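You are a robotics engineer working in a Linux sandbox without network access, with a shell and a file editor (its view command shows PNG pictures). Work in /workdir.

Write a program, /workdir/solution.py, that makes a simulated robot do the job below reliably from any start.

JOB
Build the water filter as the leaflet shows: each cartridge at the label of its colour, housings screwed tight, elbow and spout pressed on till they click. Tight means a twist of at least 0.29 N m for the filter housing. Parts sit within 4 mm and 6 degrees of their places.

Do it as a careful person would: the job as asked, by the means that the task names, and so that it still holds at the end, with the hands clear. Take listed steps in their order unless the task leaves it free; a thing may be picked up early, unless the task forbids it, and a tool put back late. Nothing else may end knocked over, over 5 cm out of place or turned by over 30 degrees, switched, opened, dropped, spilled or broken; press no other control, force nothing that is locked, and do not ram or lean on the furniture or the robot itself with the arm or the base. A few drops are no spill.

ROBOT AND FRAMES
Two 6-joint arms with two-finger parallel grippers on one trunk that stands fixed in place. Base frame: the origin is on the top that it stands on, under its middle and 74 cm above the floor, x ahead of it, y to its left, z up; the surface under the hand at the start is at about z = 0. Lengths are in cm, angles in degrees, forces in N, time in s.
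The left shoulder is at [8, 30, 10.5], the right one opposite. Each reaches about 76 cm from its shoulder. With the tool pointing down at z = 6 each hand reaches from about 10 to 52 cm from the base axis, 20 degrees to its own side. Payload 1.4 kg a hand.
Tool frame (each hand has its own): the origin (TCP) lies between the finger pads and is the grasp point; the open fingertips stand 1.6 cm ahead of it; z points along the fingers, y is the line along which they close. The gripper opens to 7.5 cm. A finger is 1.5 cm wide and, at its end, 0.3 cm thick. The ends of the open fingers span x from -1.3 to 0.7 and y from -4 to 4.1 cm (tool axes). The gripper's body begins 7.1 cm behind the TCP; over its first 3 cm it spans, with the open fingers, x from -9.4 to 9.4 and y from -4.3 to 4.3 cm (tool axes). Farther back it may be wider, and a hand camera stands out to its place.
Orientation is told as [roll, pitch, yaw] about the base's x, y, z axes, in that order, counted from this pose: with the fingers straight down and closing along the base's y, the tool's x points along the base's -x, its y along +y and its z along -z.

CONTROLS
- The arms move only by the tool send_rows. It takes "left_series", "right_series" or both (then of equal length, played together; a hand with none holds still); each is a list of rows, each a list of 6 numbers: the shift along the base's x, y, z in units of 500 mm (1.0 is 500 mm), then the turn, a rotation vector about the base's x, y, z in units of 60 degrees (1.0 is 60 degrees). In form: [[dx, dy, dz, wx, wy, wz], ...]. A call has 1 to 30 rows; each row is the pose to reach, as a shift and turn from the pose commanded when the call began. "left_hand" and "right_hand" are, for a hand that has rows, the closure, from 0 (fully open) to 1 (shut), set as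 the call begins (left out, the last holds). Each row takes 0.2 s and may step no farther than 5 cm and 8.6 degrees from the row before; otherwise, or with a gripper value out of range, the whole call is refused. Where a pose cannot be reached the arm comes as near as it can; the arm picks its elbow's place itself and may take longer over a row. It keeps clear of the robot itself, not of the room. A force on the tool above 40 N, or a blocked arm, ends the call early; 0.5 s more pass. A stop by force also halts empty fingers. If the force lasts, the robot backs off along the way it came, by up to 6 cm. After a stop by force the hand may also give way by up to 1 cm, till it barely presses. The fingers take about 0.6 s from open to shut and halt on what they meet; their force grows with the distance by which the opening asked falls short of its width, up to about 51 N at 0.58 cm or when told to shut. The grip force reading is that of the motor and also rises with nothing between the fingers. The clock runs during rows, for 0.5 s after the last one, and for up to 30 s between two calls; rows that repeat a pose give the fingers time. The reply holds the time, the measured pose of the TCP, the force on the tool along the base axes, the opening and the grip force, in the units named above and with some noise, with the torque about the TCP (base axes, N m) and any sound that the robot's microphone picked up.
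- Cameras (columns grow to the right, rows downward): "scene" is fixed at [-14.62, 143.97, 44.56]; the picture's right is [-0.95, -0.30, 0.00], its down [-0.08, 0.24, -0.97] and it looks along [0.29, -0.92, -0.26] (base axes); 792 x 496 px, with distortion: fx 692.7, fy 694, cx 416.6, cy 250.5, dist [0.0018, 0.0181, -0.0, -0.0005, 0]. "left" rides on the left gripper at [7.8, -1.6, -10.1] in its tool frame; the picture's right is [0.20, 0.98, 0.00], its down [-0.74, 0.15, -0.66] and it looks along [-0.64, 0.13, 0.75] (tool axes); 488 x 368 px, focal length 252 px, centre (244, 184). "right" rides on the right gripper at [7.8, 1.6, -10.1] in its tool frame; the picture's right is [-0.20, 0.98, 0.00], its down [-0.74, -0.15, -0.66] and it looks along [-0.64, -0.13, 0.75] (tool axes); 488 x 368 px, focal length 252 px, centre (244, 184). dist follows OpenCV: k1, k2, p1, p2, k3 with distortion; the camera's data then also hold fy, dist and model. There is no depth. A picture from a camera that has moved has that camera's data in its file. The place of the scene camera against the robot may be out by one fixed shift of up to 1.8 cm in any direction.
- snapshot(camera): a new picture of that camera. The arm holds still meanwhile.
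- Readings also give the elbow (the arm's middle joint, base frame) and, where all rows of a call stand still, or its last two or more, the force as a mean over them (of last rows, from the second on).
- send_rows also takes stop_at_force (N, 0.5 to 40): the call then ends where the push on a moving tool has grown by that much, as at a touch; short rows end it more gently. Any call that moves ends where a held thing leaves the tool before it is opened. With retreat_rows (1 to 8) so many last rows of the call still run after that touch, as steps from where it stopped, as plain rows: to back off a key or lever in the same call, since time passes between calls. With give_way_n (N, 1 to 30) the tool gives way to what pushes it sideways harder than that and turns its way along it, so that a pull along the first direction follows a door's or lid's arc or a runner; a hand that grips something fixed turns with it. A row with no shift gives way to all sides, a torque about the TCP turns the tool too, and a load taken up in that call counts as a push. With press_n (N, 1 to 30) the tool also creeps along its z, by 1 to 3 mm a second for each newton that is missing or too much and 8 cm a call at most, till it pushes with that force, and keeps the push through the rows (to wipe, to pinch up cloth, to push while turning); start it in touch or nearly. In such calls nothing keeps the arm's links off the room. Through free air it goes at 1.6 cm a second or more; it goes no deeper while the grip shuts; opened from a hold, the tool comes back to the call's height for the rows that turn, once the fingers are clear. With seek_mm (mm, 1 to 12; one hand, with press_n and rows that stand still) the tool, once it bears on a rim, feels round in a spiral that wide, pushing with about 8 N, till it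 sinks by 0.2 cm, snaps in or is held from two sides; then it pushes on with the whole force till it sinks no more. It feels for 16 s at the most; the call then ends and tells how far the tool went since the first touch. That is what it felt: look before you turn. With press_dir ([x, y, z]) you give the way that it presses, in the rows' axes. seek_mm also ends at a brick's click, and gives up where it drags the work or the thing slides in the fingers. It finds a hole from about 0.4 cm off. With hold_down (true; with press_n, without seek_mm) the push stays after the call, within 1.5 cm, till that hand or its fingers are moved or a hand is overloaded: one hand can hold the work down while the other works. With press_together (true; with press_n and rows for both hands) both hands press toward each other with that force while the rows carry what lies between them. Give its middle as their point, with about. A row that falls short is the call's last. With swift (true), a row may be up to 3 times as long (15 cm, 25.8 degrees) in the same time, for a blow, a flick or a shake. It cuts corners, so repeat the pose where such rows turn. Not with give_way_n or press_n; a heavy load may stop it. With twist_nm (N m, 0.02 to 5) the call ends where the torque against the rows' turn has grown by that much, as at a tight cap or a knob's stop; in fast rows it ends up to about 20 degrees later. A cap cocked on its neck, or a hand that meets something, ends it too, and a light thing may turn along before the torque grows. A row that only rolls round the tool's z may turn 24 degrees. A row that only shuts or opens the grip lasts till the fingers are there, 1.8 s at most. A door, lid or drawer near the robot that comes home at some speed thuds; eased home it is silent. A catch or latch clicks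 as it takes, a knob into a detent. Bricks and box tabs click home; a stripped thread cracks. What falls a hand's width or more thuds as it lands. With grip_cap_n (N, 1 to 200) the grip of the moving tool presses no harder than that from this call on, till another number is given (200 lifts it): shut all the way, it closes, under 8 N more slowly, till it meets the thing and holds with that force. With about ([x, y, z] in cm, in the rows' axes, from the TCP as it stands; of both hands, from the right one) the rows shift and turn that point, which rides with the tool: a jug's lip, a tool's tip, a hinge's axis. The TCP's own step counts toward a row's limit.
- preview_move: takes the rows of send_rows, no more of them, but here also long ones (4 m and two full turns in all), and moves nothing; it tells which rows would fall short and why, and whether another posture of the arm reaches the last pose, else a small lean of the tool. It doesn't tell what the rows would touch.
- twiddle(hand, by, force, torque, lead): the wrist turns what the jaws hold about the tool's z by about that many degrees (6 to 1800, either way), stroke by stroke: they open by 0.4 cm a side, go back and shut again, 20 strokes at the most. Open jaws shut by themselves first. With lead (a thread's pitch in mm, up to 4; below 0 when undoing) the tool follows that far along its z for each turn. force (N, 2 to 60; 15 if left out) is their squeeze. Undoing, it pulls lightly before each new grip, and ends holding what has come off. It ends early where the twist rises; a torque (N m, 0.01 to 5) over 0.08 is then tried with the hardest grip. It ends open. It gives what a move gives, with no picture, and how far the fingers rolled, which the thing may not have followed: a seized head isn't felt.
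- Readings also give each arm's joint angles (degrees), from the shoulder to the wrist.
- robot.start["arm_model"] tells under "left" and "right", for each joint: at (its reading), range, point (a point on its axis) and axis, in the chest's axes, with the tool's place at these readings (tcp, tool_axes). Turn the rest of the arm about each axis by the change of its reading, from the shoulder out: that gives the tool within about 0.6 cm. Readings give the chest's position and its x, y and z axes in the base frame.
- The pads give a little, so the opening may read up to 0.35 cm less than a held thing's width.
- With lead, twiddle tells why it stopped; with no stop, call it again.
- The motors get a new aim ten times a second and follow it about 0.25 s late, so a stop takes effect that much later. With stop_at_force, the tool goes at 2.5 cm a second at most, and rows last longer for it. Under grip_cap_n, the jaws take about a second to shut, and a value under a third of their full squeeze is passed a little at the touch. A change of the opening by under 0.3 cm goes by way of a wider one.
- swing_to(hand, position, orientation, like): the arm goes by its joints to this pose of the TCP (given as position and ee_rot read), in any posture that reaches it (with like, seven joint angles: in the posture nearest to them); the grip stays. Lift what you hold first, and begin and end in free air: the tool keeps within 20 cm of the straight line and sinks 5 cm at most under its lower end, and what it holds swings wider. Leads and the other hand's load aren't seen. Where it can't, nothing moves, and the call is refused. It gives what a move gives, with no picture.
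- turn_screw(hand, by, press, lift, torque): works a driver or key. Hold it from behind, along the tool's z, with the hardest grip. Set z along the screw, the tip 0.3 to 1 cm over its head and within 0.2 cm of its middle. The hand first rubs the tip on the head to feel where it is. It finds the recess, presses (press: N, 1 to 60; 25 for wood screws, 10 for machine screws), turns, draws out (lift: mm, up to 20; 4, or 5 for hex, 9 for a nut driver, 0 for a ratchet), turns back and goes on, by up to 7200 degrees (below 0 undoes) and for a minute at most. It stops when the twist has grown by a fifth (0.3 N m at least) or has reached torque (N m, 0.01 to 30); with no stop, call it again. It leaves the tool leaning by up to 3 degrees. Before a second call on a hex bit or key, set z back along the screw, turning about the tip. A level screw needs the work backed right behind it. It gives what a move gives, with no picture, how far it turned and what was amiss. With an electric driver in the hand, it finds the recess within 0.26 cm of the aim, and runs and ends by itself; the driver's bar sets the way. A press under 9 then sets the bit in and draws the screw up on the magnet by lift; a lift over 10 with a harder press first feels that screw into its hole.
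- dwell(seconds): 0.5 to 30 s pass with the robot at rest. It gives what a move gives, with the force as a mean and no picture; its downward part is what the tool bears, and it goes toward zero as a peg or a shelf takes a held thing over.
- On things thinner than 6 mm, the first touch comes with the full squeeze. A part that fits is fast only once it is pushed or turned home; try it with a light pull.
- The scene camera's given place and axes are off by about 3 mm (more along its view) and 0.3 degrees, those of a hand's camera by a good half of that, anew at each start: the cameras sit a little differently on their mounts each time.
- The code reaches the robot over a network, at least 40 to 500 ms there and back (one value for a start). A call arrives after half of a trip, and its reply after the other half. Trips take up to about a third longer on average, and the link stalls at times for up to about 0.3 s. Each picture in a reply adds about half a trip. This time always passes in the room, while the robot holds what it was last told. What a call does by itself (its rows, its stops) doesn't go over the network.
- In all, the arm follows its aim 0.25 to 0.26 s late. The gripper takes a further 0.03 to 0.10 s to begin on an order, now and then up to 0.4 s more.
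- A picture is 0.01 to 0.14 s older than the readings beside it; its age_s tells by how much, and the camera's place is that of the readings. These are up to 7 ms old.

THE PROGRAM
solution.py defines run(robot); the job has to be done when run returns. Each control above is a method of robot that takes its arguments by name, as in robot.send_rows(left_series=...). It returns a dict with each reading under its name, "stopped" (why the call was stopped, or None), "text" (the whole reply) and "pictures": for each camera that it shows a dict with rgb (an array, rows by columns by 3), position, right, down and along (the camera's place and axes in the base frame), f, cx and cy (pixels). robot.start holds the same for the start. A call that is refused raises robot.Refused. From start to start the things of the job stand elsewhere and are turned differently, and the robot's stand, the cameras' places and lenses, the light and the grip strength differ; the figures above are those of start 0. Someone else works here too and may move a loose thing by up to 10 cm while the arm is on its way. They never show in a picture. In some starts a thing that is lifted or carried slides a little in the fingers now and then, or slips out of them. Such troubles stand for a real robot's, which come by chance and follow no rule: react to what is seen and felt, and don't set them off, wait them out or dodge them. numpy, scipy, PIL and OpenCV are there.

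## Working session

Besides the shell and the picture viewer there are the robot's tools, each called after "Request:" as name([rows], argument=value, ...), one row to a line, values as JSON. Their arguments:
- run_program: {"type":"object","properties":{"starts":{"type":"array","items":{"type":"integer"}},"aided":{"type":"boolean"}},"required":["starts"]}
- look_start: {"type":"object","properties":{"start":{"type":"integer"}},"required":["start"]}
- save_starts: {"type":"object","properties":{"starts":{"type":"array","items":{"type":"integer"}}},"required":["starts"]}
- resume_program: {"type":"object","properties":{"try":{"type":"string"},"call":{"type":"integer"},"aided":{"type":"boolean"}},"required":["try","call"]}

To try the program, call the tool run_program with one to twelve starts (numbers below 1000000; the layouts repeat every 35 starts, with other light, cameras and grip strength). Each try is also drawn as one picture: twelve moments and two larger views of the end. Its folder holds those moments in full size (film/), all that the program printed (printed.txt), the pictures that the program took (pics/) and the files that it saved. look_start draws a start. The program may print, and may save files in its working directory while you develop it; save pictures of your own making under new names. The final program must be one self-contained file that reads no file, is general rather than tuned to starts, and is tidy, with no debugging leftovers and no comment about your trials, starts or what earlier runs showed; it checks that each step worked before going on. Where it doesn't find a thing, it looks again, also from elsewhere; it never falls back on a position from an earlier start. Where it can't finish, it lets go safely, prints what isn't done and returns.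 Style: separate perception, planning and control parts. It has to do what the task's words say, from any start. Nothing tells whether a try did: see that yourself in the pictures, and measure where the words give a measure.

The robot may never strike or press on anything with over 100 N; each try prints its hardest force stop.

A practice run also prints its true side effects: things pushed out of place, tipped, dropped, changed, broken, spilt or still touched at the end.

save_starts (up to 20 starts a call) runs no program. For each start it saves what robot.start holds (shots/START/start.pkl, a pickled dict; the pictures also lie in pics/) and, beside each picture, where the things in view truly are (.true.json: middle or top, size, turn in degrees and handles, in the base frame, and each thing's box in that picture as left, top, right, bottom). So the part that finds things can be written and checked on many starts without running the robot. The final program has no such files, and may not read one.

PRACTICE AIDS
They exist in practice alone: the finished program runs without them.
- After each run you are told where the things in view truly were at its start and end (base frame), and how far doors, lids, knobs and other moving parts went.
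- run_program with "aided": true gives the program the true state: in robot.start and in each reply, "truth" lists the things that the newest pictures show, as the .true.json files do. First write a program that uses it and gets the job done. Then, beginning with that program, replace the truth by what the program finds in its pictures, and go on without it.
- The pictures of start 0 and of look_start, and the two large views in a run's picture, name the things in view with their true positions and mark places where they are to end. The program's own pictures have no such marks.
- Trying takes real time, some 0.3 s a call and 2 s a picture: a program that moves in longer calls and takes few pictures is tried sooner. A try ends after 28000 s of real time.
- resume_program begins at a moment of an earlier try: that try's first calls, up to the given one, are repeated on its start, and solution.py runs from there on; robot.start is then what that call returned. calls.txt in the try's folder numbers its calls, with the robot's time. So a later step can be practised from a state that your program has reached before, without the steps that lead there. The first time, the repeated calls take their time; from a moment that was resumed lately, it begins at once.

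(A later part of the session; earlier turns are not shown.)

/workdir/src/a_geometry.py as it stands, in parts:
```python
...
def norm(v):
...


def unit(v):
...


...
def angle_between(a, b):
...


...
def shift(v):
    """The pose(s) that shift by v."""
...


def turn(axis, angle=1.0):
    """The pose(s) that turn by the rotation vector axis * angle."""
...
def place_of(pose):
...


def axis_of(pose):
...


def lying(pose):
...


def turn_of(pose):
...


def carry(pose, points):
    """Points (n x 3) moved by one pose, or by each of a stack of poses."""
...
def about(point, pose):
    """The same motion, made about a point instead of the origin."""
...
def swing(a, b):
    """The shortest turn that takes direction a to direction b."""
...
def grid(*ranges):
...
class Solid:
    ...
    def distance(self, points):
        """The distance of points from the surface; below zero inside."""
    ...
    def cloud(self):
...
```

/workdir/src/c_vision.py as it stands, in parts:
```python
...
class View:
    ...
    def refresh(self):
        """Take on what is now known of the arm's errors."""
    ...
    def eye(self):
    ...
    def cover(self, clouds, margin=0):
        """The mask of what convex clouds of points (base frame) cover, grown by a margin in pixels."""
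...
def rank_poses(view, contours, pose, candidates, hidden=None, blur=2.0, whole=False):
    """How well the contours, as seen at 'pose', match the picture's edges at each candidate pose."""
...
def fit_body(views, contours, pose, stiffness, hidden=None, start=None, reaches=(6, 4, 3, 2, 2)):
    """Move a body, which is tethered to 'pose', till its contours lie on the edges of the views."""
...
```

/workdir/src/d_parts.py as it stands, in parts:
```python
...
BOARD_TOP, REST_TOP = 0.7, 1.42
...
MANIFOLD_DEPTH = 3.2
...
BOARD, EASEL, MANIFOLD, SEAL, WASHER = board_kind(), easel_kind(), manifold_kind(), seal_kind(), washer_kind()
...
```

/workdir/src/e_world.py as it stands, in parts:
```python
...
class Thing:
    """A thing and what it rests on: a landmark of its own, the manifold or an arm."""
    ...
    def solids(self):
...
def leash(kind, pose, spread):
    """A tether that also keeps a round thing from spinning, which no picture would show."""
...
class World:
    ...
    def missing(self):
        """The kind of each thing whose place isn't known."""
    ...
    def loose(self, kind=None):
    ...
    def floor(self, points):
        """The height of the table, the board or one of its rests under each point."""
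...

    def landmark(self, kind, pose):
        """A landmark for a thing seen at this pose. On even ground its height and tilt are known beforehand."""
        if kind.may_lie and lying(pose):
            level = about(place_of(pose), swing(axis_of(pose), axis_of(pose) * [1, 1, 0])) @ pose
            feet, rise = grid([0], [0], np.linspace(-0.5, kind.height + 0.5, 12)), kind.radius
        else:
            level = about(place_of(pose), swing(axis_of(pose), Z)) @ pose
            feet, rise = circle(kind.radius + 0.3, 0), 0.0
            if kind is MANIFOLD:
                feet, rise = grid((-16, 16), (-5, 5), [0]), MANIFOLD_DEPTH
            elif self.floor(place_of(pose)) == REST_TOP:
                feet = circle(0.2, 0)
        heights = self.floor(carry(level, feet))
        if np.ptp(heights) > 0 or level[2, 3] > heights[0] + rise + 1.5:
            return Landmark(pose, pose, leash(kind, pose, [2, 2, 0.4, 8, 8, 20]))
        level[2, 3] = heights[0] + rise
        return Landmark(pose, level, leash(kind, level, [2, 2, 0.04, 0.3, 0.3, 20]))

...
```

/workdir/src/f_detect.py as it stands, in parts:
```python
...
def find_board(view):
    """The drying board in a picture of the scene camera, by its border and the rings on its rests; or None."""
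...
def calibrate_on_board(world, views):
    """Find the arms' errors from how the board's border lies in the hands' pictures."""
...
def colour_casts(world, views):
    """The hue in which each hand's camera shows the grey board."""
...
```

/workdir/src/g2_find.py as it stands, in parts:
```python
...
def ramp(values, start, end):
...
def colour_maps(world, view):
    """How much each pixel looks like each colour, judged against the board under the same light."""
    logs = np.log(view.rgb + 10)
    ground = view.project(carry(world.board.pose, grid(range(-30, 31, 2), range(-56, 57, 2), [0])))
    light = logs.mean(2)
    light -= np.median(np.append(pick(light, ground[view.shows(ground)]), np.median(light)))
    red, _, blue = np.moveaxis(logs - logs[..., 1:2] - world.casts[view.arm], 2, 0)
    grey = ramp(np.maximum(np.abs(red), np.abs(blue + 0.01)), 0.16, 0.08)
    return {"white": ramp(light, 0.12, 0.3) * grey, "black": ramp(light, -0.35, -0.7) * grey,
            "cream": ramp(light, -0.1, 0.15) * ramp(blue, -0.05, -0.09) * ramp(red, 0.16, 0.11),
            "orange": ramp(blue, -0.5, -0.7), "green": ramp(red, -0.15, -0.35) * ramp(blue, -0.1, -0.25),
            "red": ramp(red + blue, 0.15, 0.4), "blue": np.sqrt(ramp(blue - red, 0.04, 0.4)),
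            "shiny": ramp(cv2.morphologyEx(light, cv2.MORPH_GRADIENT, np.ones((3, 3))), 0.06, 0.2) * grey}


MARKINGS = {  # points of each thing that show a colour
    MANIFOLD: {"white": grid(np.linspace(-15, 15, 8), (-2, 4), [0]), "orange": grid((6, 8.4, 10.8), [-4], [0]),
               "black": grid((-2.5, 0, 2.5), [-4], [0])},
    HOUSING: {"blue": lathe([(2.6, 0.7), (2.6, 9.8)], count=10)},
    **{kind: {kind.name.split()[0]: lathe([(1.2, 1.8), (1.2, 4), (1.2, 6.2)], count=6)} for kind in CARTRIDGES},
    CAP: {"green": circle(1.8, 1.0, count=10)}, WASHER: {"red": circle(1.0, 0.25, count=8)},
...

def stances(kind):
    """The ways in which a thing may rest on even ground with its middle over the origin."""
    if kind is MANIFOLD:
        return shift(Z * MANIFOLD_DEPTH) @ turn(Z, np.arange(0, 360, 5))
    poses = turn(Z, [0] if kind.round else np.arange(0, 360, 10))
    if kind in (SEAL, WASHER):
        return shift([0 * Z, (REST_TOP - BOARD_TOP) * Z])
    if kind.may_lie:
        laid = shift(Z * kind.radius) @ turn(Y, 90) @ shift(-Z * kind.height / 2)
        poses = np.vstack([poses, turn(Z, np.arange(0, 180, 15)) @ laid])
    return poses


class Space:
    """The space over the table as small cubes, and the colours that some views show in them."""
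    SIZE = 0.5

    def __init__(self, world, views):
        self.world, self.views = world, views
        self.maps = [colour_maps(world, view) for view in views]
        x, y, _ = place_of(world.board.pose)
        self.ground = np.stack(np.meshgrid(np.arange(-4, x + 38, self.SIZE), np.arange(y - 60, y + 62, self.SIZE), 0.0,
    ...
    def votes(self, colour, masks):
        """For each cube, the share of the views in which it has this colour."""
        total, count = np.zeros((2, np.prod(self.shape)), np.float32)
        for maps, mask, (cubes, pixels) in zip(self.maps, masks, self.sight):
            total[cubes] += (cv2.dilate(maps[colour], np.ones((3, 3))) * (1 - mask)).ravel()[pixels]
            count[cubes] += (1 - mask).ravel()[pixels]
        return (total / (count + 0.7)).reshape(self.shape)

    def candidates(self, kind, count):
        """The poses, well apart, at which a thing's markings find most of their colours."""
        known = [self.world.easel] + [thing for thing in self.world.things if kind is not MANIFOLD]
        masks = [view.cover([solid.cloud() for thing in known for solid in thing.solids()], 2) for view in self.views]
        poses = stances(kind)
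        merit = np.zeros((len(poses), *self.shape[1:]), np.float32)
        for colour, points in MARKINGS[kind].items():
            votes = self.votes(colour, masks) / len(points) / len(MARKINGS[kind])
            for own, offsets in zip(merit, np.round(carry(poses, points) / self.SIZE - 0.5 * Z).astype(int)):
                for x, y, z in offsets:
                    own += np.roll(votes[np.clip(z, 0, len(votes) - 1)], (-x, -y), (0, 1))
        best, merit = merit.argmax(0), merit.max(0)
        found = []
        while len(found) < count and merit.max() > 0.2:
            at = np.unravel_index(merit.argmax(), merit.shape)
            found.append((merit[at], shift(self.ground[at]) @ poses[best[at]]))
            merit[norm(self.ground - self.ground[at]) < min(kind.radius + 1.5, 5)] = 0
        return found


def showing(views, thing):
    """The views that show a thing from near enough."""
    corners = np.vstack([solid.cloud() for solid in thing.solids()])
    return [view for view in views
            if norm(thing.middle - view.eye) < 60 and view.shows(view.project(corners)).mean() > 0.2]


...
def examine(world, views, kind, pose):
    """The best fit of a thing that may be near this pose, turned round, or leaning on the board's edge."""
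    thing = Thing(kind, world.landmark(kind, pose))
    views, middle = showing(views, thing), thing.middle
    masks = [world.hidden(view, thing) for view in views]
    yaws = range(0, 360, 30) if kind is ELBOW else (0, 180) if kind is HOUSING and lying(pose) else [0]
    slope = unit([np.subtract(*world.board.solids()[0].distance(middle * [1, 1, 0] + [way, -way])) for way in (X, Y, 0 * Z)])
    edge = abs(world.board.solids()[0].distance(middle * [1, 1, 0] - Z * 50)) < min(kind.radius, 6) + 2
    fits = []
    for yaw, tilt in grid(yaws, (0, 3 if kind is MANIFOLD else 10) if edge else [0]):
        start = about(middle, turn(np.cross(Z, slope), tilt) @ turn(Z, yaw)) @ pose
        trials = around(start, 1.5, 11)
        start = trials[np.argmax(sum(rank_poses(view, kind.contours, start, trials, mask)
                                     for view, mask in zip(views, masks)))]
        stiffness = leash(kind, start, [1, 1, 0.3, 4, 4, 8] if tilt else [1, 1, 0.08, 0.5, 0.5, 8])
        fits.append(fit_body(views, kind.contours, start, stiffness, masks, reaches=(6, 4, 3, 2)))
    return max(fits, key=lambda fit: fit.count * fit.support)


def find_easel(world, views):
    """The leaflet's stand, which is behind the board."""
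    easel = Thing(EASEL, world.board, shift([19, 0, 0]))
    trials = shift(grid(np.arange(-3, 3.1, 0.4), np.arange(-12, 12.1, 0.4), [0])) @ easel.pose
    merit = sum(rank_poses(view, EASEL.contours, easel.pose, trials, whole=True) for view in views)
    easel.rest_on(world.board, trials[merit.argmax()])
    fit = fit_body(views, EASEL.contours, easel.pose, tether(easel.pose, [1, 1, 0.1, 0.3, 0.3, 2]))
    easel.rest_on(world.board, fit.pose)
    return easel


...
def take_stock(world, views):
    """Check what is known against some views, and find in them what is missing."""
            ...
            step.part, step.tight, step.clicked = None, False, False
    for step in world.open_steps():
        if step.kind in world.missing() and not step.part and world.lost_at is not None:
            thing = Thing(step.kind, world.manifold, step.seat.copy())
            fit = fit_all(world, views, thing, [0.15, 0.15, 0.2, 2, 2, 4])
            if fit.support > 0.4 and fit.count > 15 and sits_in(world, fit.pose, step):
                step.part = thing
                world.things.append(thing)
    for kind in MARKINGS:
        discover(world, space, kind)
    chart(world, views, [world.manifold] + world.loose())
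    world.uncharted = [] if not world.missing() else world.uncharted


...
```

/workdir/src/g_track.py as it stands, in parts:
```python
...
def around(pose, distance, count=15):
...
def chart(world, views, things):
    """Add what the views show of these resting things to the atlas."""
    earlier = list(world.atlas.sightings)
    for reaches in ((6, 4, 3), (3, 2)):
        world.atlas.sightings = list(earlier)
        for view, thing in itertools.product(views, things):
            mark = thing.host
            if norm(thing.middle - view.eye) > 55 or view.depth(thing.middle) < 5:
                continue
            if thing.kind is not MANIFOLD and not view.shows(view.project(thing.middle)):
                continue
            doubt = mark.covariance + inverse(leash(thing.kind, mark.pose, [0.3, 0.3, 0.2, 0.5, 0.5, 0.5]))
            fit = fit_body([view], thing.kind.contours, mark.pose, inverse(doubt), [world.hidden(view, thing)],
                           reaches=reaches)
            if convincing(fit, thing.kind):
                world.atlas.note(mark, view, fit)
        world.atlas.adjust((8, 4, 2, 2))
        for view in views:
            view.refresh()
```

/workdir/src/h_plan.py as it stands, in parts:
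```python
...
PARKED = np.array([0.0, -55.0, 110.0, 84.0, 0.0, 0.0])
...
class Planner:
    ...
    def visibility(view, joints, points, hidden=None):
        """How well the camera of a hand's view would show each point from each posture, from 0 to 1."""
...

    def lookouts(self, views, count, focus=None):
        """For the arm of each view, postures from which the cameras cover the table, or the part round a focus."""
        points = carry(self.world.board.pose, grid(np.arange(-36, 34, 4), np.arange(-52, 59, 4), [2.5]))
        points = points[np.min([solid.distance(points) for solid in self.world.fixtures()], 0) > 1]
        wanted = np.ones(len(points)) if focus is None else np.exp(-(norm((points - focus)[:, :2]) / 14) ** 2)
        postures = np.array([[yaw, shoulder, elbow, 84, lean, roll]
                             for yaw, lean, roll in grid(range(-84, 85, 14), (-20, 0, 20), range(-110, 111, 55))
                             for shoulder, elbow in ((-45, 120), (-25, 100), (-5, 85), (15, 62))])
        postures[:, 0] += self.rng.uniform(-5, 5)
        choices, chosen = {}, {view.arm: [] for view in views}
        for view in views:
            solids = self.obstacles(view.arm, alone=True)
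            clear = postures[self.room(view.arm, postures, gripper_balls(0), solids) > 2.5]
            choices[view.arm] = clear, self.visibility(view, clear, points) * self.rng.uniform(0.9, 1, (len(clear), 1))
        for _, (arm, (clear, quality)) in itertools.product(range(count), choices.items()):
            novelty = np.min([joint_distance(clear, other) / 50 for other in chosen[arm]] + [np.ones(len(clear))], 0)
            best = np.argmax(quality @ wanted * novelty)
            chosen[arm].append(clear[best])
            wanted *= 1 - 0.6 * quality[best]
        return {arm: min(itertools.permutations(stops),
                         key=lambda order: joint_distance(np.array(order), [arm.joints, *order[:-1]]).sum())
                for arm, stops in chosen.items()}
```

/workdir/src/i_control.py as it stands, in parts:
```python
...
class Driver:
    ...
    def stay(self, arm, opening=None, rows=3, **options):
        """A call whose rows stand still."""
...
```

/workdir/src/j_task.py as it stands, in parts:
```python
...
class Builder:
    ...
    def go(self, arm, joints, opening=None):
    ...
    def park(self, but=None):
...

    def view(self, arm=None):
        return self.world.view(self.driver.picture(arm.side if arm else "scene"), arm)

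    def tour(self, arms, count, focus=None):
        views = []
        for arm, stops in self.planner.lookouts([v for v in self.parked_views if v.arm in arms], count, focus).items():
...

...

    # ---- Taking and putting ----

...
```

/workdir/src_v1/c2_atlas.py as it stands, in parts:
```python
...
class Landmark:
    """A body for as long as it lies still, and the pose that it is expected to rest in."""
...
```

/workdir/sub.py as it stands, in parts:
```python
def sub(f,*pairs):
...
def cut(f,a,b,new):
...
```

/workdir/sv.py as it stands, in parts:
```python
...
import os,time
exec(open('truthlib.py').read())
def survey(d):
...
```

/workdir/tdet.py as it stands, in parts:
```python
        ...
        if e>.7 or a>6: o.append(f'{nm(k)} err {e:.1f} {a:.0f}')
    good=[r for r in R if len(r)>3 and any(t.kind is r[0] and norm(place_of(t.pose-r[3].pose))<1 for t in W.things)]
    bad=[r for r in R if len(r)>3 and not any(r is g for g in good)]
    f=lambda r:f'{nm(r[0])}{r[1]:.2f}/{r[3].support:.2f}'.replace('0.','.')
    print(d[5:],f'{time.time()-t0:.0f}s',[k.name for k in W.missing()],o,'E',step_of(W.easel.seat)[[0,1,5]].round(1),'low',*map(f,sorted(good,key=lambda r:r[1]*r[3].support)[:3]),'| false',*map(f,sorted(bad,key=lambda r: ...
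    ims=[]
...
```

View /workdir/v/a.png

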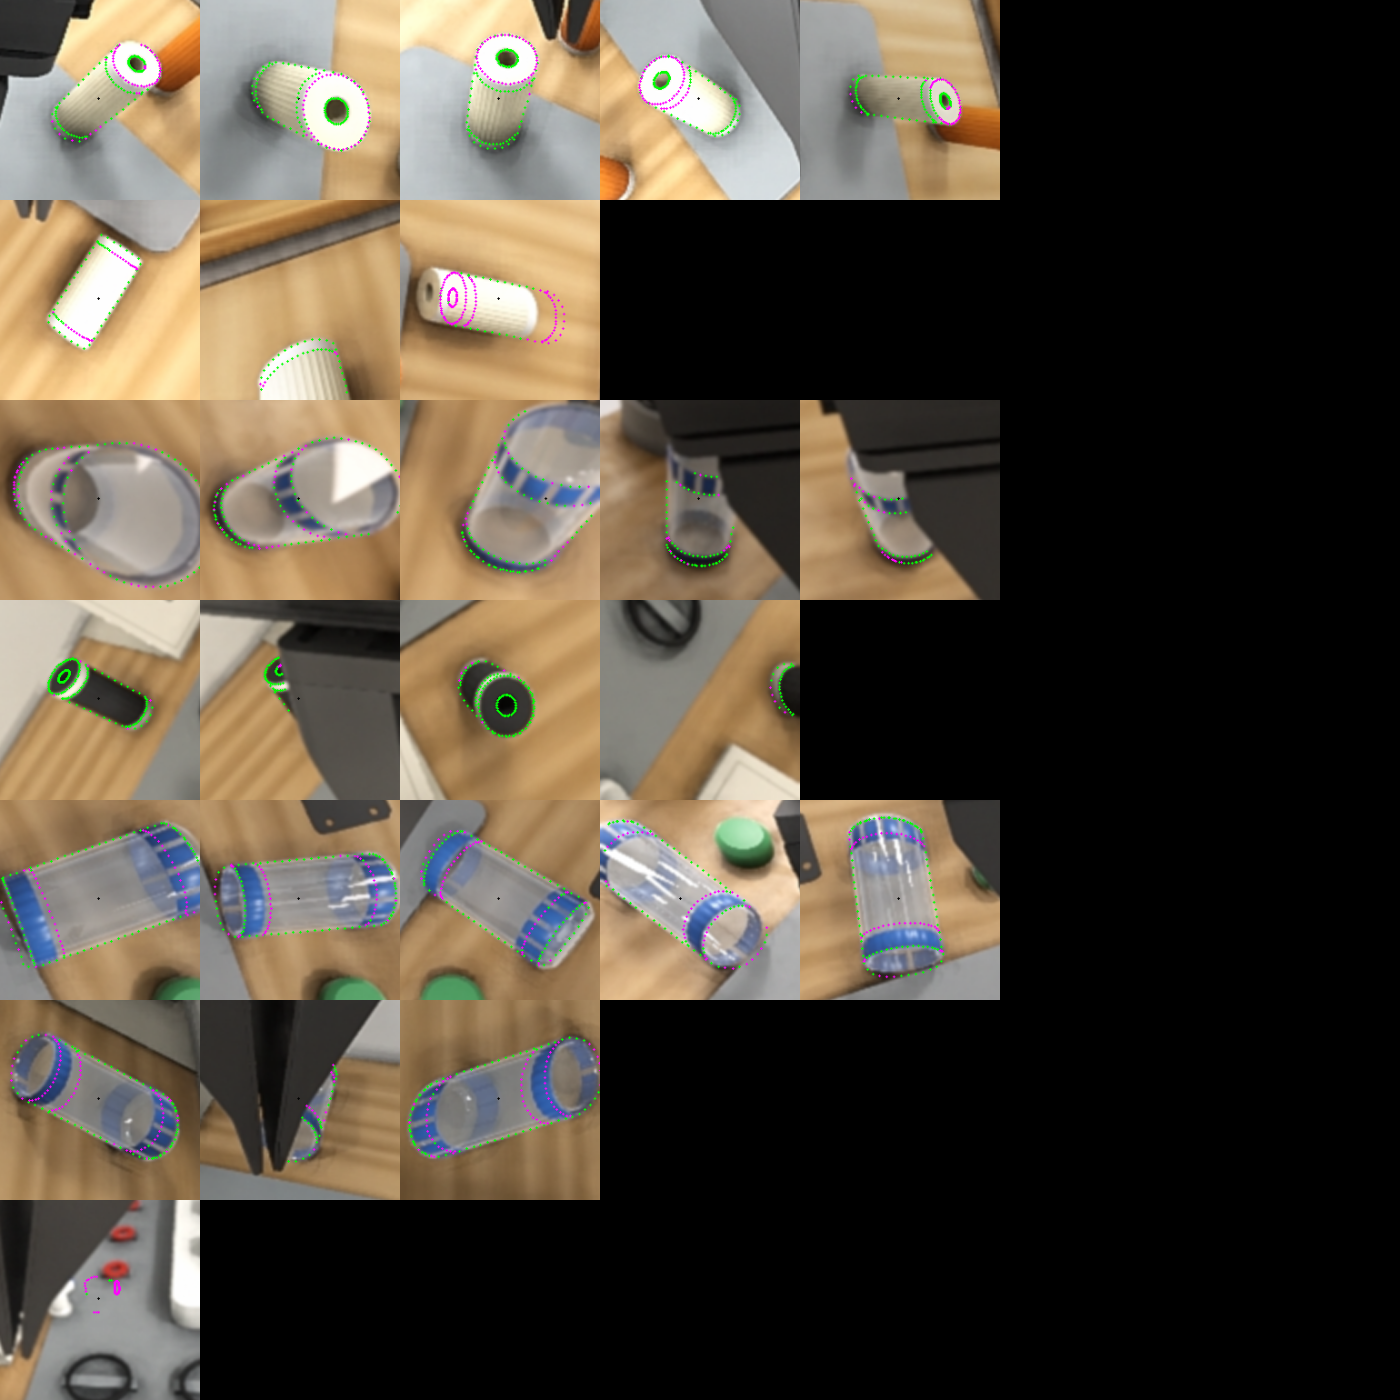

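```bash
cd /workdir && cat > /tmp/e.py <<'EOF'
import sys; sys.path.insert(0,'/workdir')
from sub import *
sub('truthlib.py','k90=1','k90=-1')
cut('src/e_world.py','    def landmark(','    def view(','''    def rests(self, kind, pose, doubt=0.4):
        """How a part that stands at about this pose may rest: on the board, leaning on its edge, or on the table."""
        below = place_of(pose) * [1, 1, 0] - 50 * Z
        beyond, *probes = self.board.solids()[0].distance(below + 0.01 * np.array([0 * Z, X, Y, Z]))
        upright = shift(place_of(pose) * [1, 1, 0]) @ swing(axis_of(pose), Z) @ turn(turn_of(pose))
        poses = []
        if beyond < doubt:
            poses.append(shift(Z * max(self.floor(below), BOARD_TOP)) @ upright)
        if -doubt < beyond < kind.radius + doubt:
            sine = min(BOARD_TOP / (kind.radius + np.clip(beyond, 0, kind.radius)), 0.5)
            lean = turn(np.cross(Z, unit(probes - beyond)), np.degrees(np.arcsin(sine)))
            poses.append(shift(Z * kind.radius * sine) @ about(place_of(upright), lean) @ upright)
        return poses + [upright] * int(beyond > kind.radius - doubt)

    def landmark(self, kind, pose):
        """A landmark for a thing seen at this pose. Where the ground tells its height and tilt, they are kept to."""
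        if kind is MANIFOLD or lying(pose):
            up, feet, rise = Z, grid((-16, 16), (-5, 5), [0]), MANIFOLD_DEPTH
            if lying(pose):
                up, feet, rise = axis_of(pose) * [1, 1, 0], grid([0], [0], np.arange(-0.5, kind.height + 1)), kind.radius
            level = about(place_of(pose), swing(axis_of(pose), up)) @ pose
            heights = self.floor(carry(level, feet))
            level[2, 3] = heights[0] + rise
            rests = [] if np.ptp(heights) else [level]
        else:
            rests = self.rests(kind, pose)
        rest = min(rests, key=lambda rest: angle_between(axis_of(rest), axis_of(pose)), default=None)
        if rest is None or pose[2, 3] > rest[2, 3] + 1.5:
            return Landmark(pose, pose, leash(kind, pose, [2, 2, 0.4, 8, 8, 20]))
        height, tilt = (0.2, 4) if len(rests) > 1 else (0.1, 1.5) if 0.6 < rest[2, 2] < 0.999 else (0.04, 0.3)
        return Landmark(pose, rest, leash(kind, rest, [2, 2, height, tilt, tilt, 20]))

''')
f='src/g2_find.py'
sub(f,'''"cream": ramp(light, -0.1, 0.15) * ramp(blue, -0.05, -0.09) * ramp(red, 0.16, 0.11),''','''"cream": ramp(light, 0.0, 0.25) * ramp(blue, -0.27, -0.2),''','''            total[cubes] += (cv2.dilate(maps[colour], np.ones((3, 3))) * (1 - mask)).ravel()[pixels]
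''','''            patches = cv2.dilate(maps[colour], np.ones((3, 3))) - 0.8 * cv2.blur(maps[colour], (91, 91))
            total[cubes] += (np.maximum(patches, 0) * (1 - mask)).ravel()[pixels]
''')
cut(f,'def stances(','class Space','''def stances(kind):
    """The ways in which a thing may rest on even ground with its middle over the origin: standing, and lying."""
    if kind is MANIFOLD:
        return [shift(Z * MANIFOLD_DEPTH) @ turn(Z, np.arange(0, 360, 5))]
    if kind in (SEAL, WASHER):
        return [shift([0 * Z, (REST_TOP - BOARD_TOP) * Z])]
    laid = turn(Z, np.arange(0, 180, 15)) @ shift(Z * kind.radius) @ turn(Y, 90) @ shift(-Z * kind.height / 2)
    return [turn(Z, [0] if kind.round else np.arange(0, 360, 10))] + [laid] * kind.may_lie


''')
cut(f,'    def candidates(','def showing(','''    def candidates(self, kind, count):
        """The poses at which a thing's markings find most of their colours, with that share; the best first."""
        known = [self.world.easel] + [thing for thing in self.world.things if kind is not MANIFOLD]
        masks = [view.cover([solid.cloud() for thing in known for solid in thing.solids()], 2) for view in self.views]
        votes = {colour: self.votes(colour, masks) / len(MARKINGS[kind]) for colour in MARKINGS[kind]}
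        found = []
        for poses in stances(kind):
            merit = np.zeros((len(poses), *self.shape[1:]), np.float32)
            for colour, points in MARKINGS[kind].items():
                for own, offsets in zip(merit, np.round(carry(poses, points) / self.SIZE - 0.5 * Z).astype(int)):
                    for x, y, z in offsets:
                        own += np.roll(votes[colour][np.clip(z, 0, self.shape[0] - 1)], (-x, -y), (0, 1)) / len(points)
            best, merit = merit.argmax(0), merit.max(0)
            for _ in range(count):
                at = np.unravel_index(merit.argmax(), merit.shape)
                found.append((merit[at], shift(self.ground[at]) @ poses[best[at]]))
                merit[norm(self.ground - self.ground[at]) < min(kind.radius + 1.5, 5)] = 0
        return sorted((pair for pair in found if pair[0] > 0.12), key=lambda pair: -pair[0])


''')
cut(f,'    slope = unit(','def find_easel(','''    fits = []
    for rest, yaw in itertools.product([pose] if kind is MANIFOLD or lying(pose) else world.rests(kind, pose, 1.5), yaws):
        start = shift((middle - carry(rest, [Z * kind.height / 2])[0]) * [1, 1, 0]) @ rest
        start = (about(middle, turn(Z, yaw)) @ start) if lying(pose) else start @ about(-0.6 * X, turn(Z, yaw))
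        trials = around(start, 1.5, 11)
        start = trials[np.argmax(sum(rank_poses(view, kind.contours, start, trials, mask)
                                     for view, mask in zip(views, masks)))]
        for reaches in ((6, 4), (3, 2)):
            mark = world.landmark(kind, start)
            fit = fit_body(views, kind.contours, mark.expected, mark.stiffness, masks, start, reaches)
            start = fit.pose
        fits.append(fit)
    return max(fits, key=lambda fit: fit.count * fit.support)


''')
cut(f,'    for kind in MARKINGS:\n        discover',None,'''    for least in (0.3, 0.13):
        for kind in MARKINGS:
            discover(world, space, kind, least)
        chart(world, views, [world.manifold] + world.loose())
        if not world.missing():
            break
        space = Space(world, views)


def discover(world, space, kind, least=0.13):
    """Add the missing things of a kind whose colours and outline, taken together, show at least so well."""
    wanted, rated = world.missing().count(kind), []
    for colouring, pose in space.candidates(kind, wanted + 3) if wanted else []:
        if sum(rating > 0.8 * colouring for rating, _ in rated) >= wanted or colouring < least:
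            break
        fit = examine(world, space.views, kind, pose)
        thing, rating = Thing(kind, world.landmark(kind, fit.pose)), colouring * (1.25 * fit.support - 0.25)
        twins = [pair for pair in rated if norm(pair[1].middle - thing.middle) < 1.7 * kind.radius]
        if fit.count > 12 and rating > max([least] + [other for other, _ in twins]):
            rated = [pair for pair in rated if pair not in twins] + [(rating, thing)]
    found = [thing for _, thing in sorted(rated, key=lambda pair: -pair[0])[:wanted]]
    world.things += found
    return found
''')
sub('src/g_track.py','''    earlier = list(world.atlas.sightings)
    for reaches in ((6, 4, 3), (3, 2)):''','''    marks = [thing.host for thing in things]
    earlier = [sighting for sighting in world.atlas.sightings
               if sighting.landmark not in marks or all(sighting.joints is not view.joints for view in views)]
    for reaches in ((6, 4, 3), (3, 2)):''','''        for view in views:
            view.refresh()
''','''        for view in views:
            view.refresh()
    for thing in things:
        thing.seat = np.eye(4)
''')
sub('src/h_plan.py','''    def lookouts(self, views, count, focus=None):
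        """For the arm of each view, postures from which the cameras cover the table, or the part round a focus."""''','''    def lookouts(self, views, count, focus=None, earlier=()):
        """For the arm of each view, postures that add most to earlier views of the table, or of a focus on it."""''','''        wanted = np.ones(len(points)) if focus is None else np.exp(-(norm((points - focus)[:, :2]) / 14) ** 2)
''','''        if focus is None:
            wanted = 1 / (1 + self.world.board.solids()[0].distance(points) / 10)
        else:
            wanted = np.exp(-(norm((points - focus)[:, :2]) / 14) ** 2)
        for view in earlier:
            wanted *= 1 - 0.6 * self.visibility(view, view.joints, points)
''')
cut('src/j_task.py','    def tour(','    # ---- Taking and putting','''    def tour(self, arms, count, focus=None, earlier=()):
        views, blinkers = [], [view for view in self.parked_views if view.arm in arms]
        for arm, stops in self.planner.lookouts(blinkers, count, focus, earlier).items():
            self.park(but=arm)
            for joints in stops:
                self.go(arm, joints, 0.3)
                views.append(self.view(arm))
        return views

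    def begin(self):
        """Find the board, the arms' errors and all things."""
        world = self.world
        world.board = find_board(self.view())
        for arm in self.arms:
            self.go(arm, PARKED)
            self.driver.stay(arm, 0.3)
        self.parked_views = [self.view(arm) for arm in self.arms]
        views = self.tour(self.arms, 7)
        calibrate_on_board(world, views)
        world.casts = colour_casts(world, views)
        take_stock(world, views)
        self.search(views)

    def search(self, views=()):
        """Look for what is missing: round the place where it was lost, then everywhere."""
        world, focus, views = self.world, self.world.lost_at, list(views)
        rounds = [(self.arms, 4, None), (self.arms, 4, None)]
        if focus is not None:
            near, far = sorted(self.arms, key=lambda arm: norm(arm.base - focus))
            rounds = [([near], 3, focus), ([far], 3, focus)] + rounds
        for arms, count, centre in rounds:
            if views and not world.missing():
                break
            views += self.tour(arms, count, centre, views)
            take_stock(world, views)
        world.uncharted, world.lost_at = [], None

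''')
sub('tdet.py','''    good=[r for r in R if len(r)>3 and any(t.kind is r[0] and norm(place_of(t.pose-r[3].pose))<1 for t in W.things)]
    bad=[r for r in R if len(r)>3 and not any(r is g for g in good)]''','''    rt=lambda r:r[1]*(r[3].support-.2); near=lambda r,t:t.kind is r[0] and norm(t.middle-Thing(t.kind,r[3]).middle)<2
    R=[r for r in R if len(r)>3]; good=[max([r for r in R if near(r,t)],key=rt) for t in W.things]
    bad=[r for r in R if not any(near(r,t) for t in W.things)]''','key=lambda r:r[1]*r[3].support','key=rt','-r[1]*r[3].support','-rt(r)')
EOF
python /tmp/e.py; ./par tdet.py; python mont.py v/a.png 2 0.9 0 v/det_*.png
```

```text
011_start0 7s [] [] E [18.4  0.1  0.1] low ho.26/.69 ho.32/.68 ho.45/.69 | false sp.49/.39 sp.47/.39
011_start13 8s [] ['sp err 47.6 87'] E [18.3  0.  -0.2] low sp.43/.58 ho.35/.68 ho.38/.72 | false el.61/.41 sp.46/.45
011_start16 7s [] ['sp err 0.2 22'] E [19.5  1.3 -0.9] low ho.32/.75 ho.44/.71 ho.41/.77 | false el.73/.46 sp.52/.51
011_start21 10s [] [] E [18.2 -2.   1. ] low ho.29/.75 sp.42/.78 el.75/.52 | false el.76/.46 el.76/.43
011_start28 8s [] [] E [18.8  4.7  0.8] low ho.31/.67 ho.46/.70 ho.44/.74 | false sp.51/.54 sp.55/.48
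011_start32 9s [] [] E [18.5 -2.1 -0.4] low ho.39/.75 ho.36/.80 ho.41/.76 | false sp.53/.43 sp.47/.45
010_start8 8s [] [] E [17.9 -1.5 -0.1] low ho.31/.65 ho.40/.65 sp.58/.58 | false sp.42/.50 sp.47/.45
010_start19 7s [] [] E [18.4  0.   0. ] low sp.45/.52 ho.39/.68 ho.38/.70 | false sp.39/.44 sp.41/.41
011_start10 8s [] [] E [17.6  7.4 -0.2] low ho.42/.71 ma.42/.73 ho.40/.77 | false sp.47/.54 el.53/.48
011_start15 7s [] [] E [18.9 -0.4 -1.9] low ho.36/.76 ho.34/.80 ho.36/.83 | false el.70/.40 sp.51/.47
011_start2 10s [] [] E [18.8  0.5 -1.3] low ho.25/.67 ho.33/.64 Cc.49/.49 | false el.73/.36 sp.47/.39
011_start26 10s ['elbow'] ['ca err 0.3 10'] E [18.3  0.1  0.1] low ho.45/.57 ho.41/.68 sp.52/.65 | false el.66/.95 el.66/.91
011_start30 9s [] [] E [19.5 -0.9  0.3] low ho.43/.58 sp.51/.71 ca.72/.58 | false sp.48/.45 el.68/.36
011_start4 7s [] [] E [18.9  1.7  1.8] low ho.39/.73 ho.45/.74 Cc.52/.66 | false sp.49/.47 sp.53/.45
010_start12 7s [] [] E [19.4 -0.4 -0. ] low ho.36/.79 ho.42/.75 ma.51/.69 | false sp.47/.41 sp.48/.41
```

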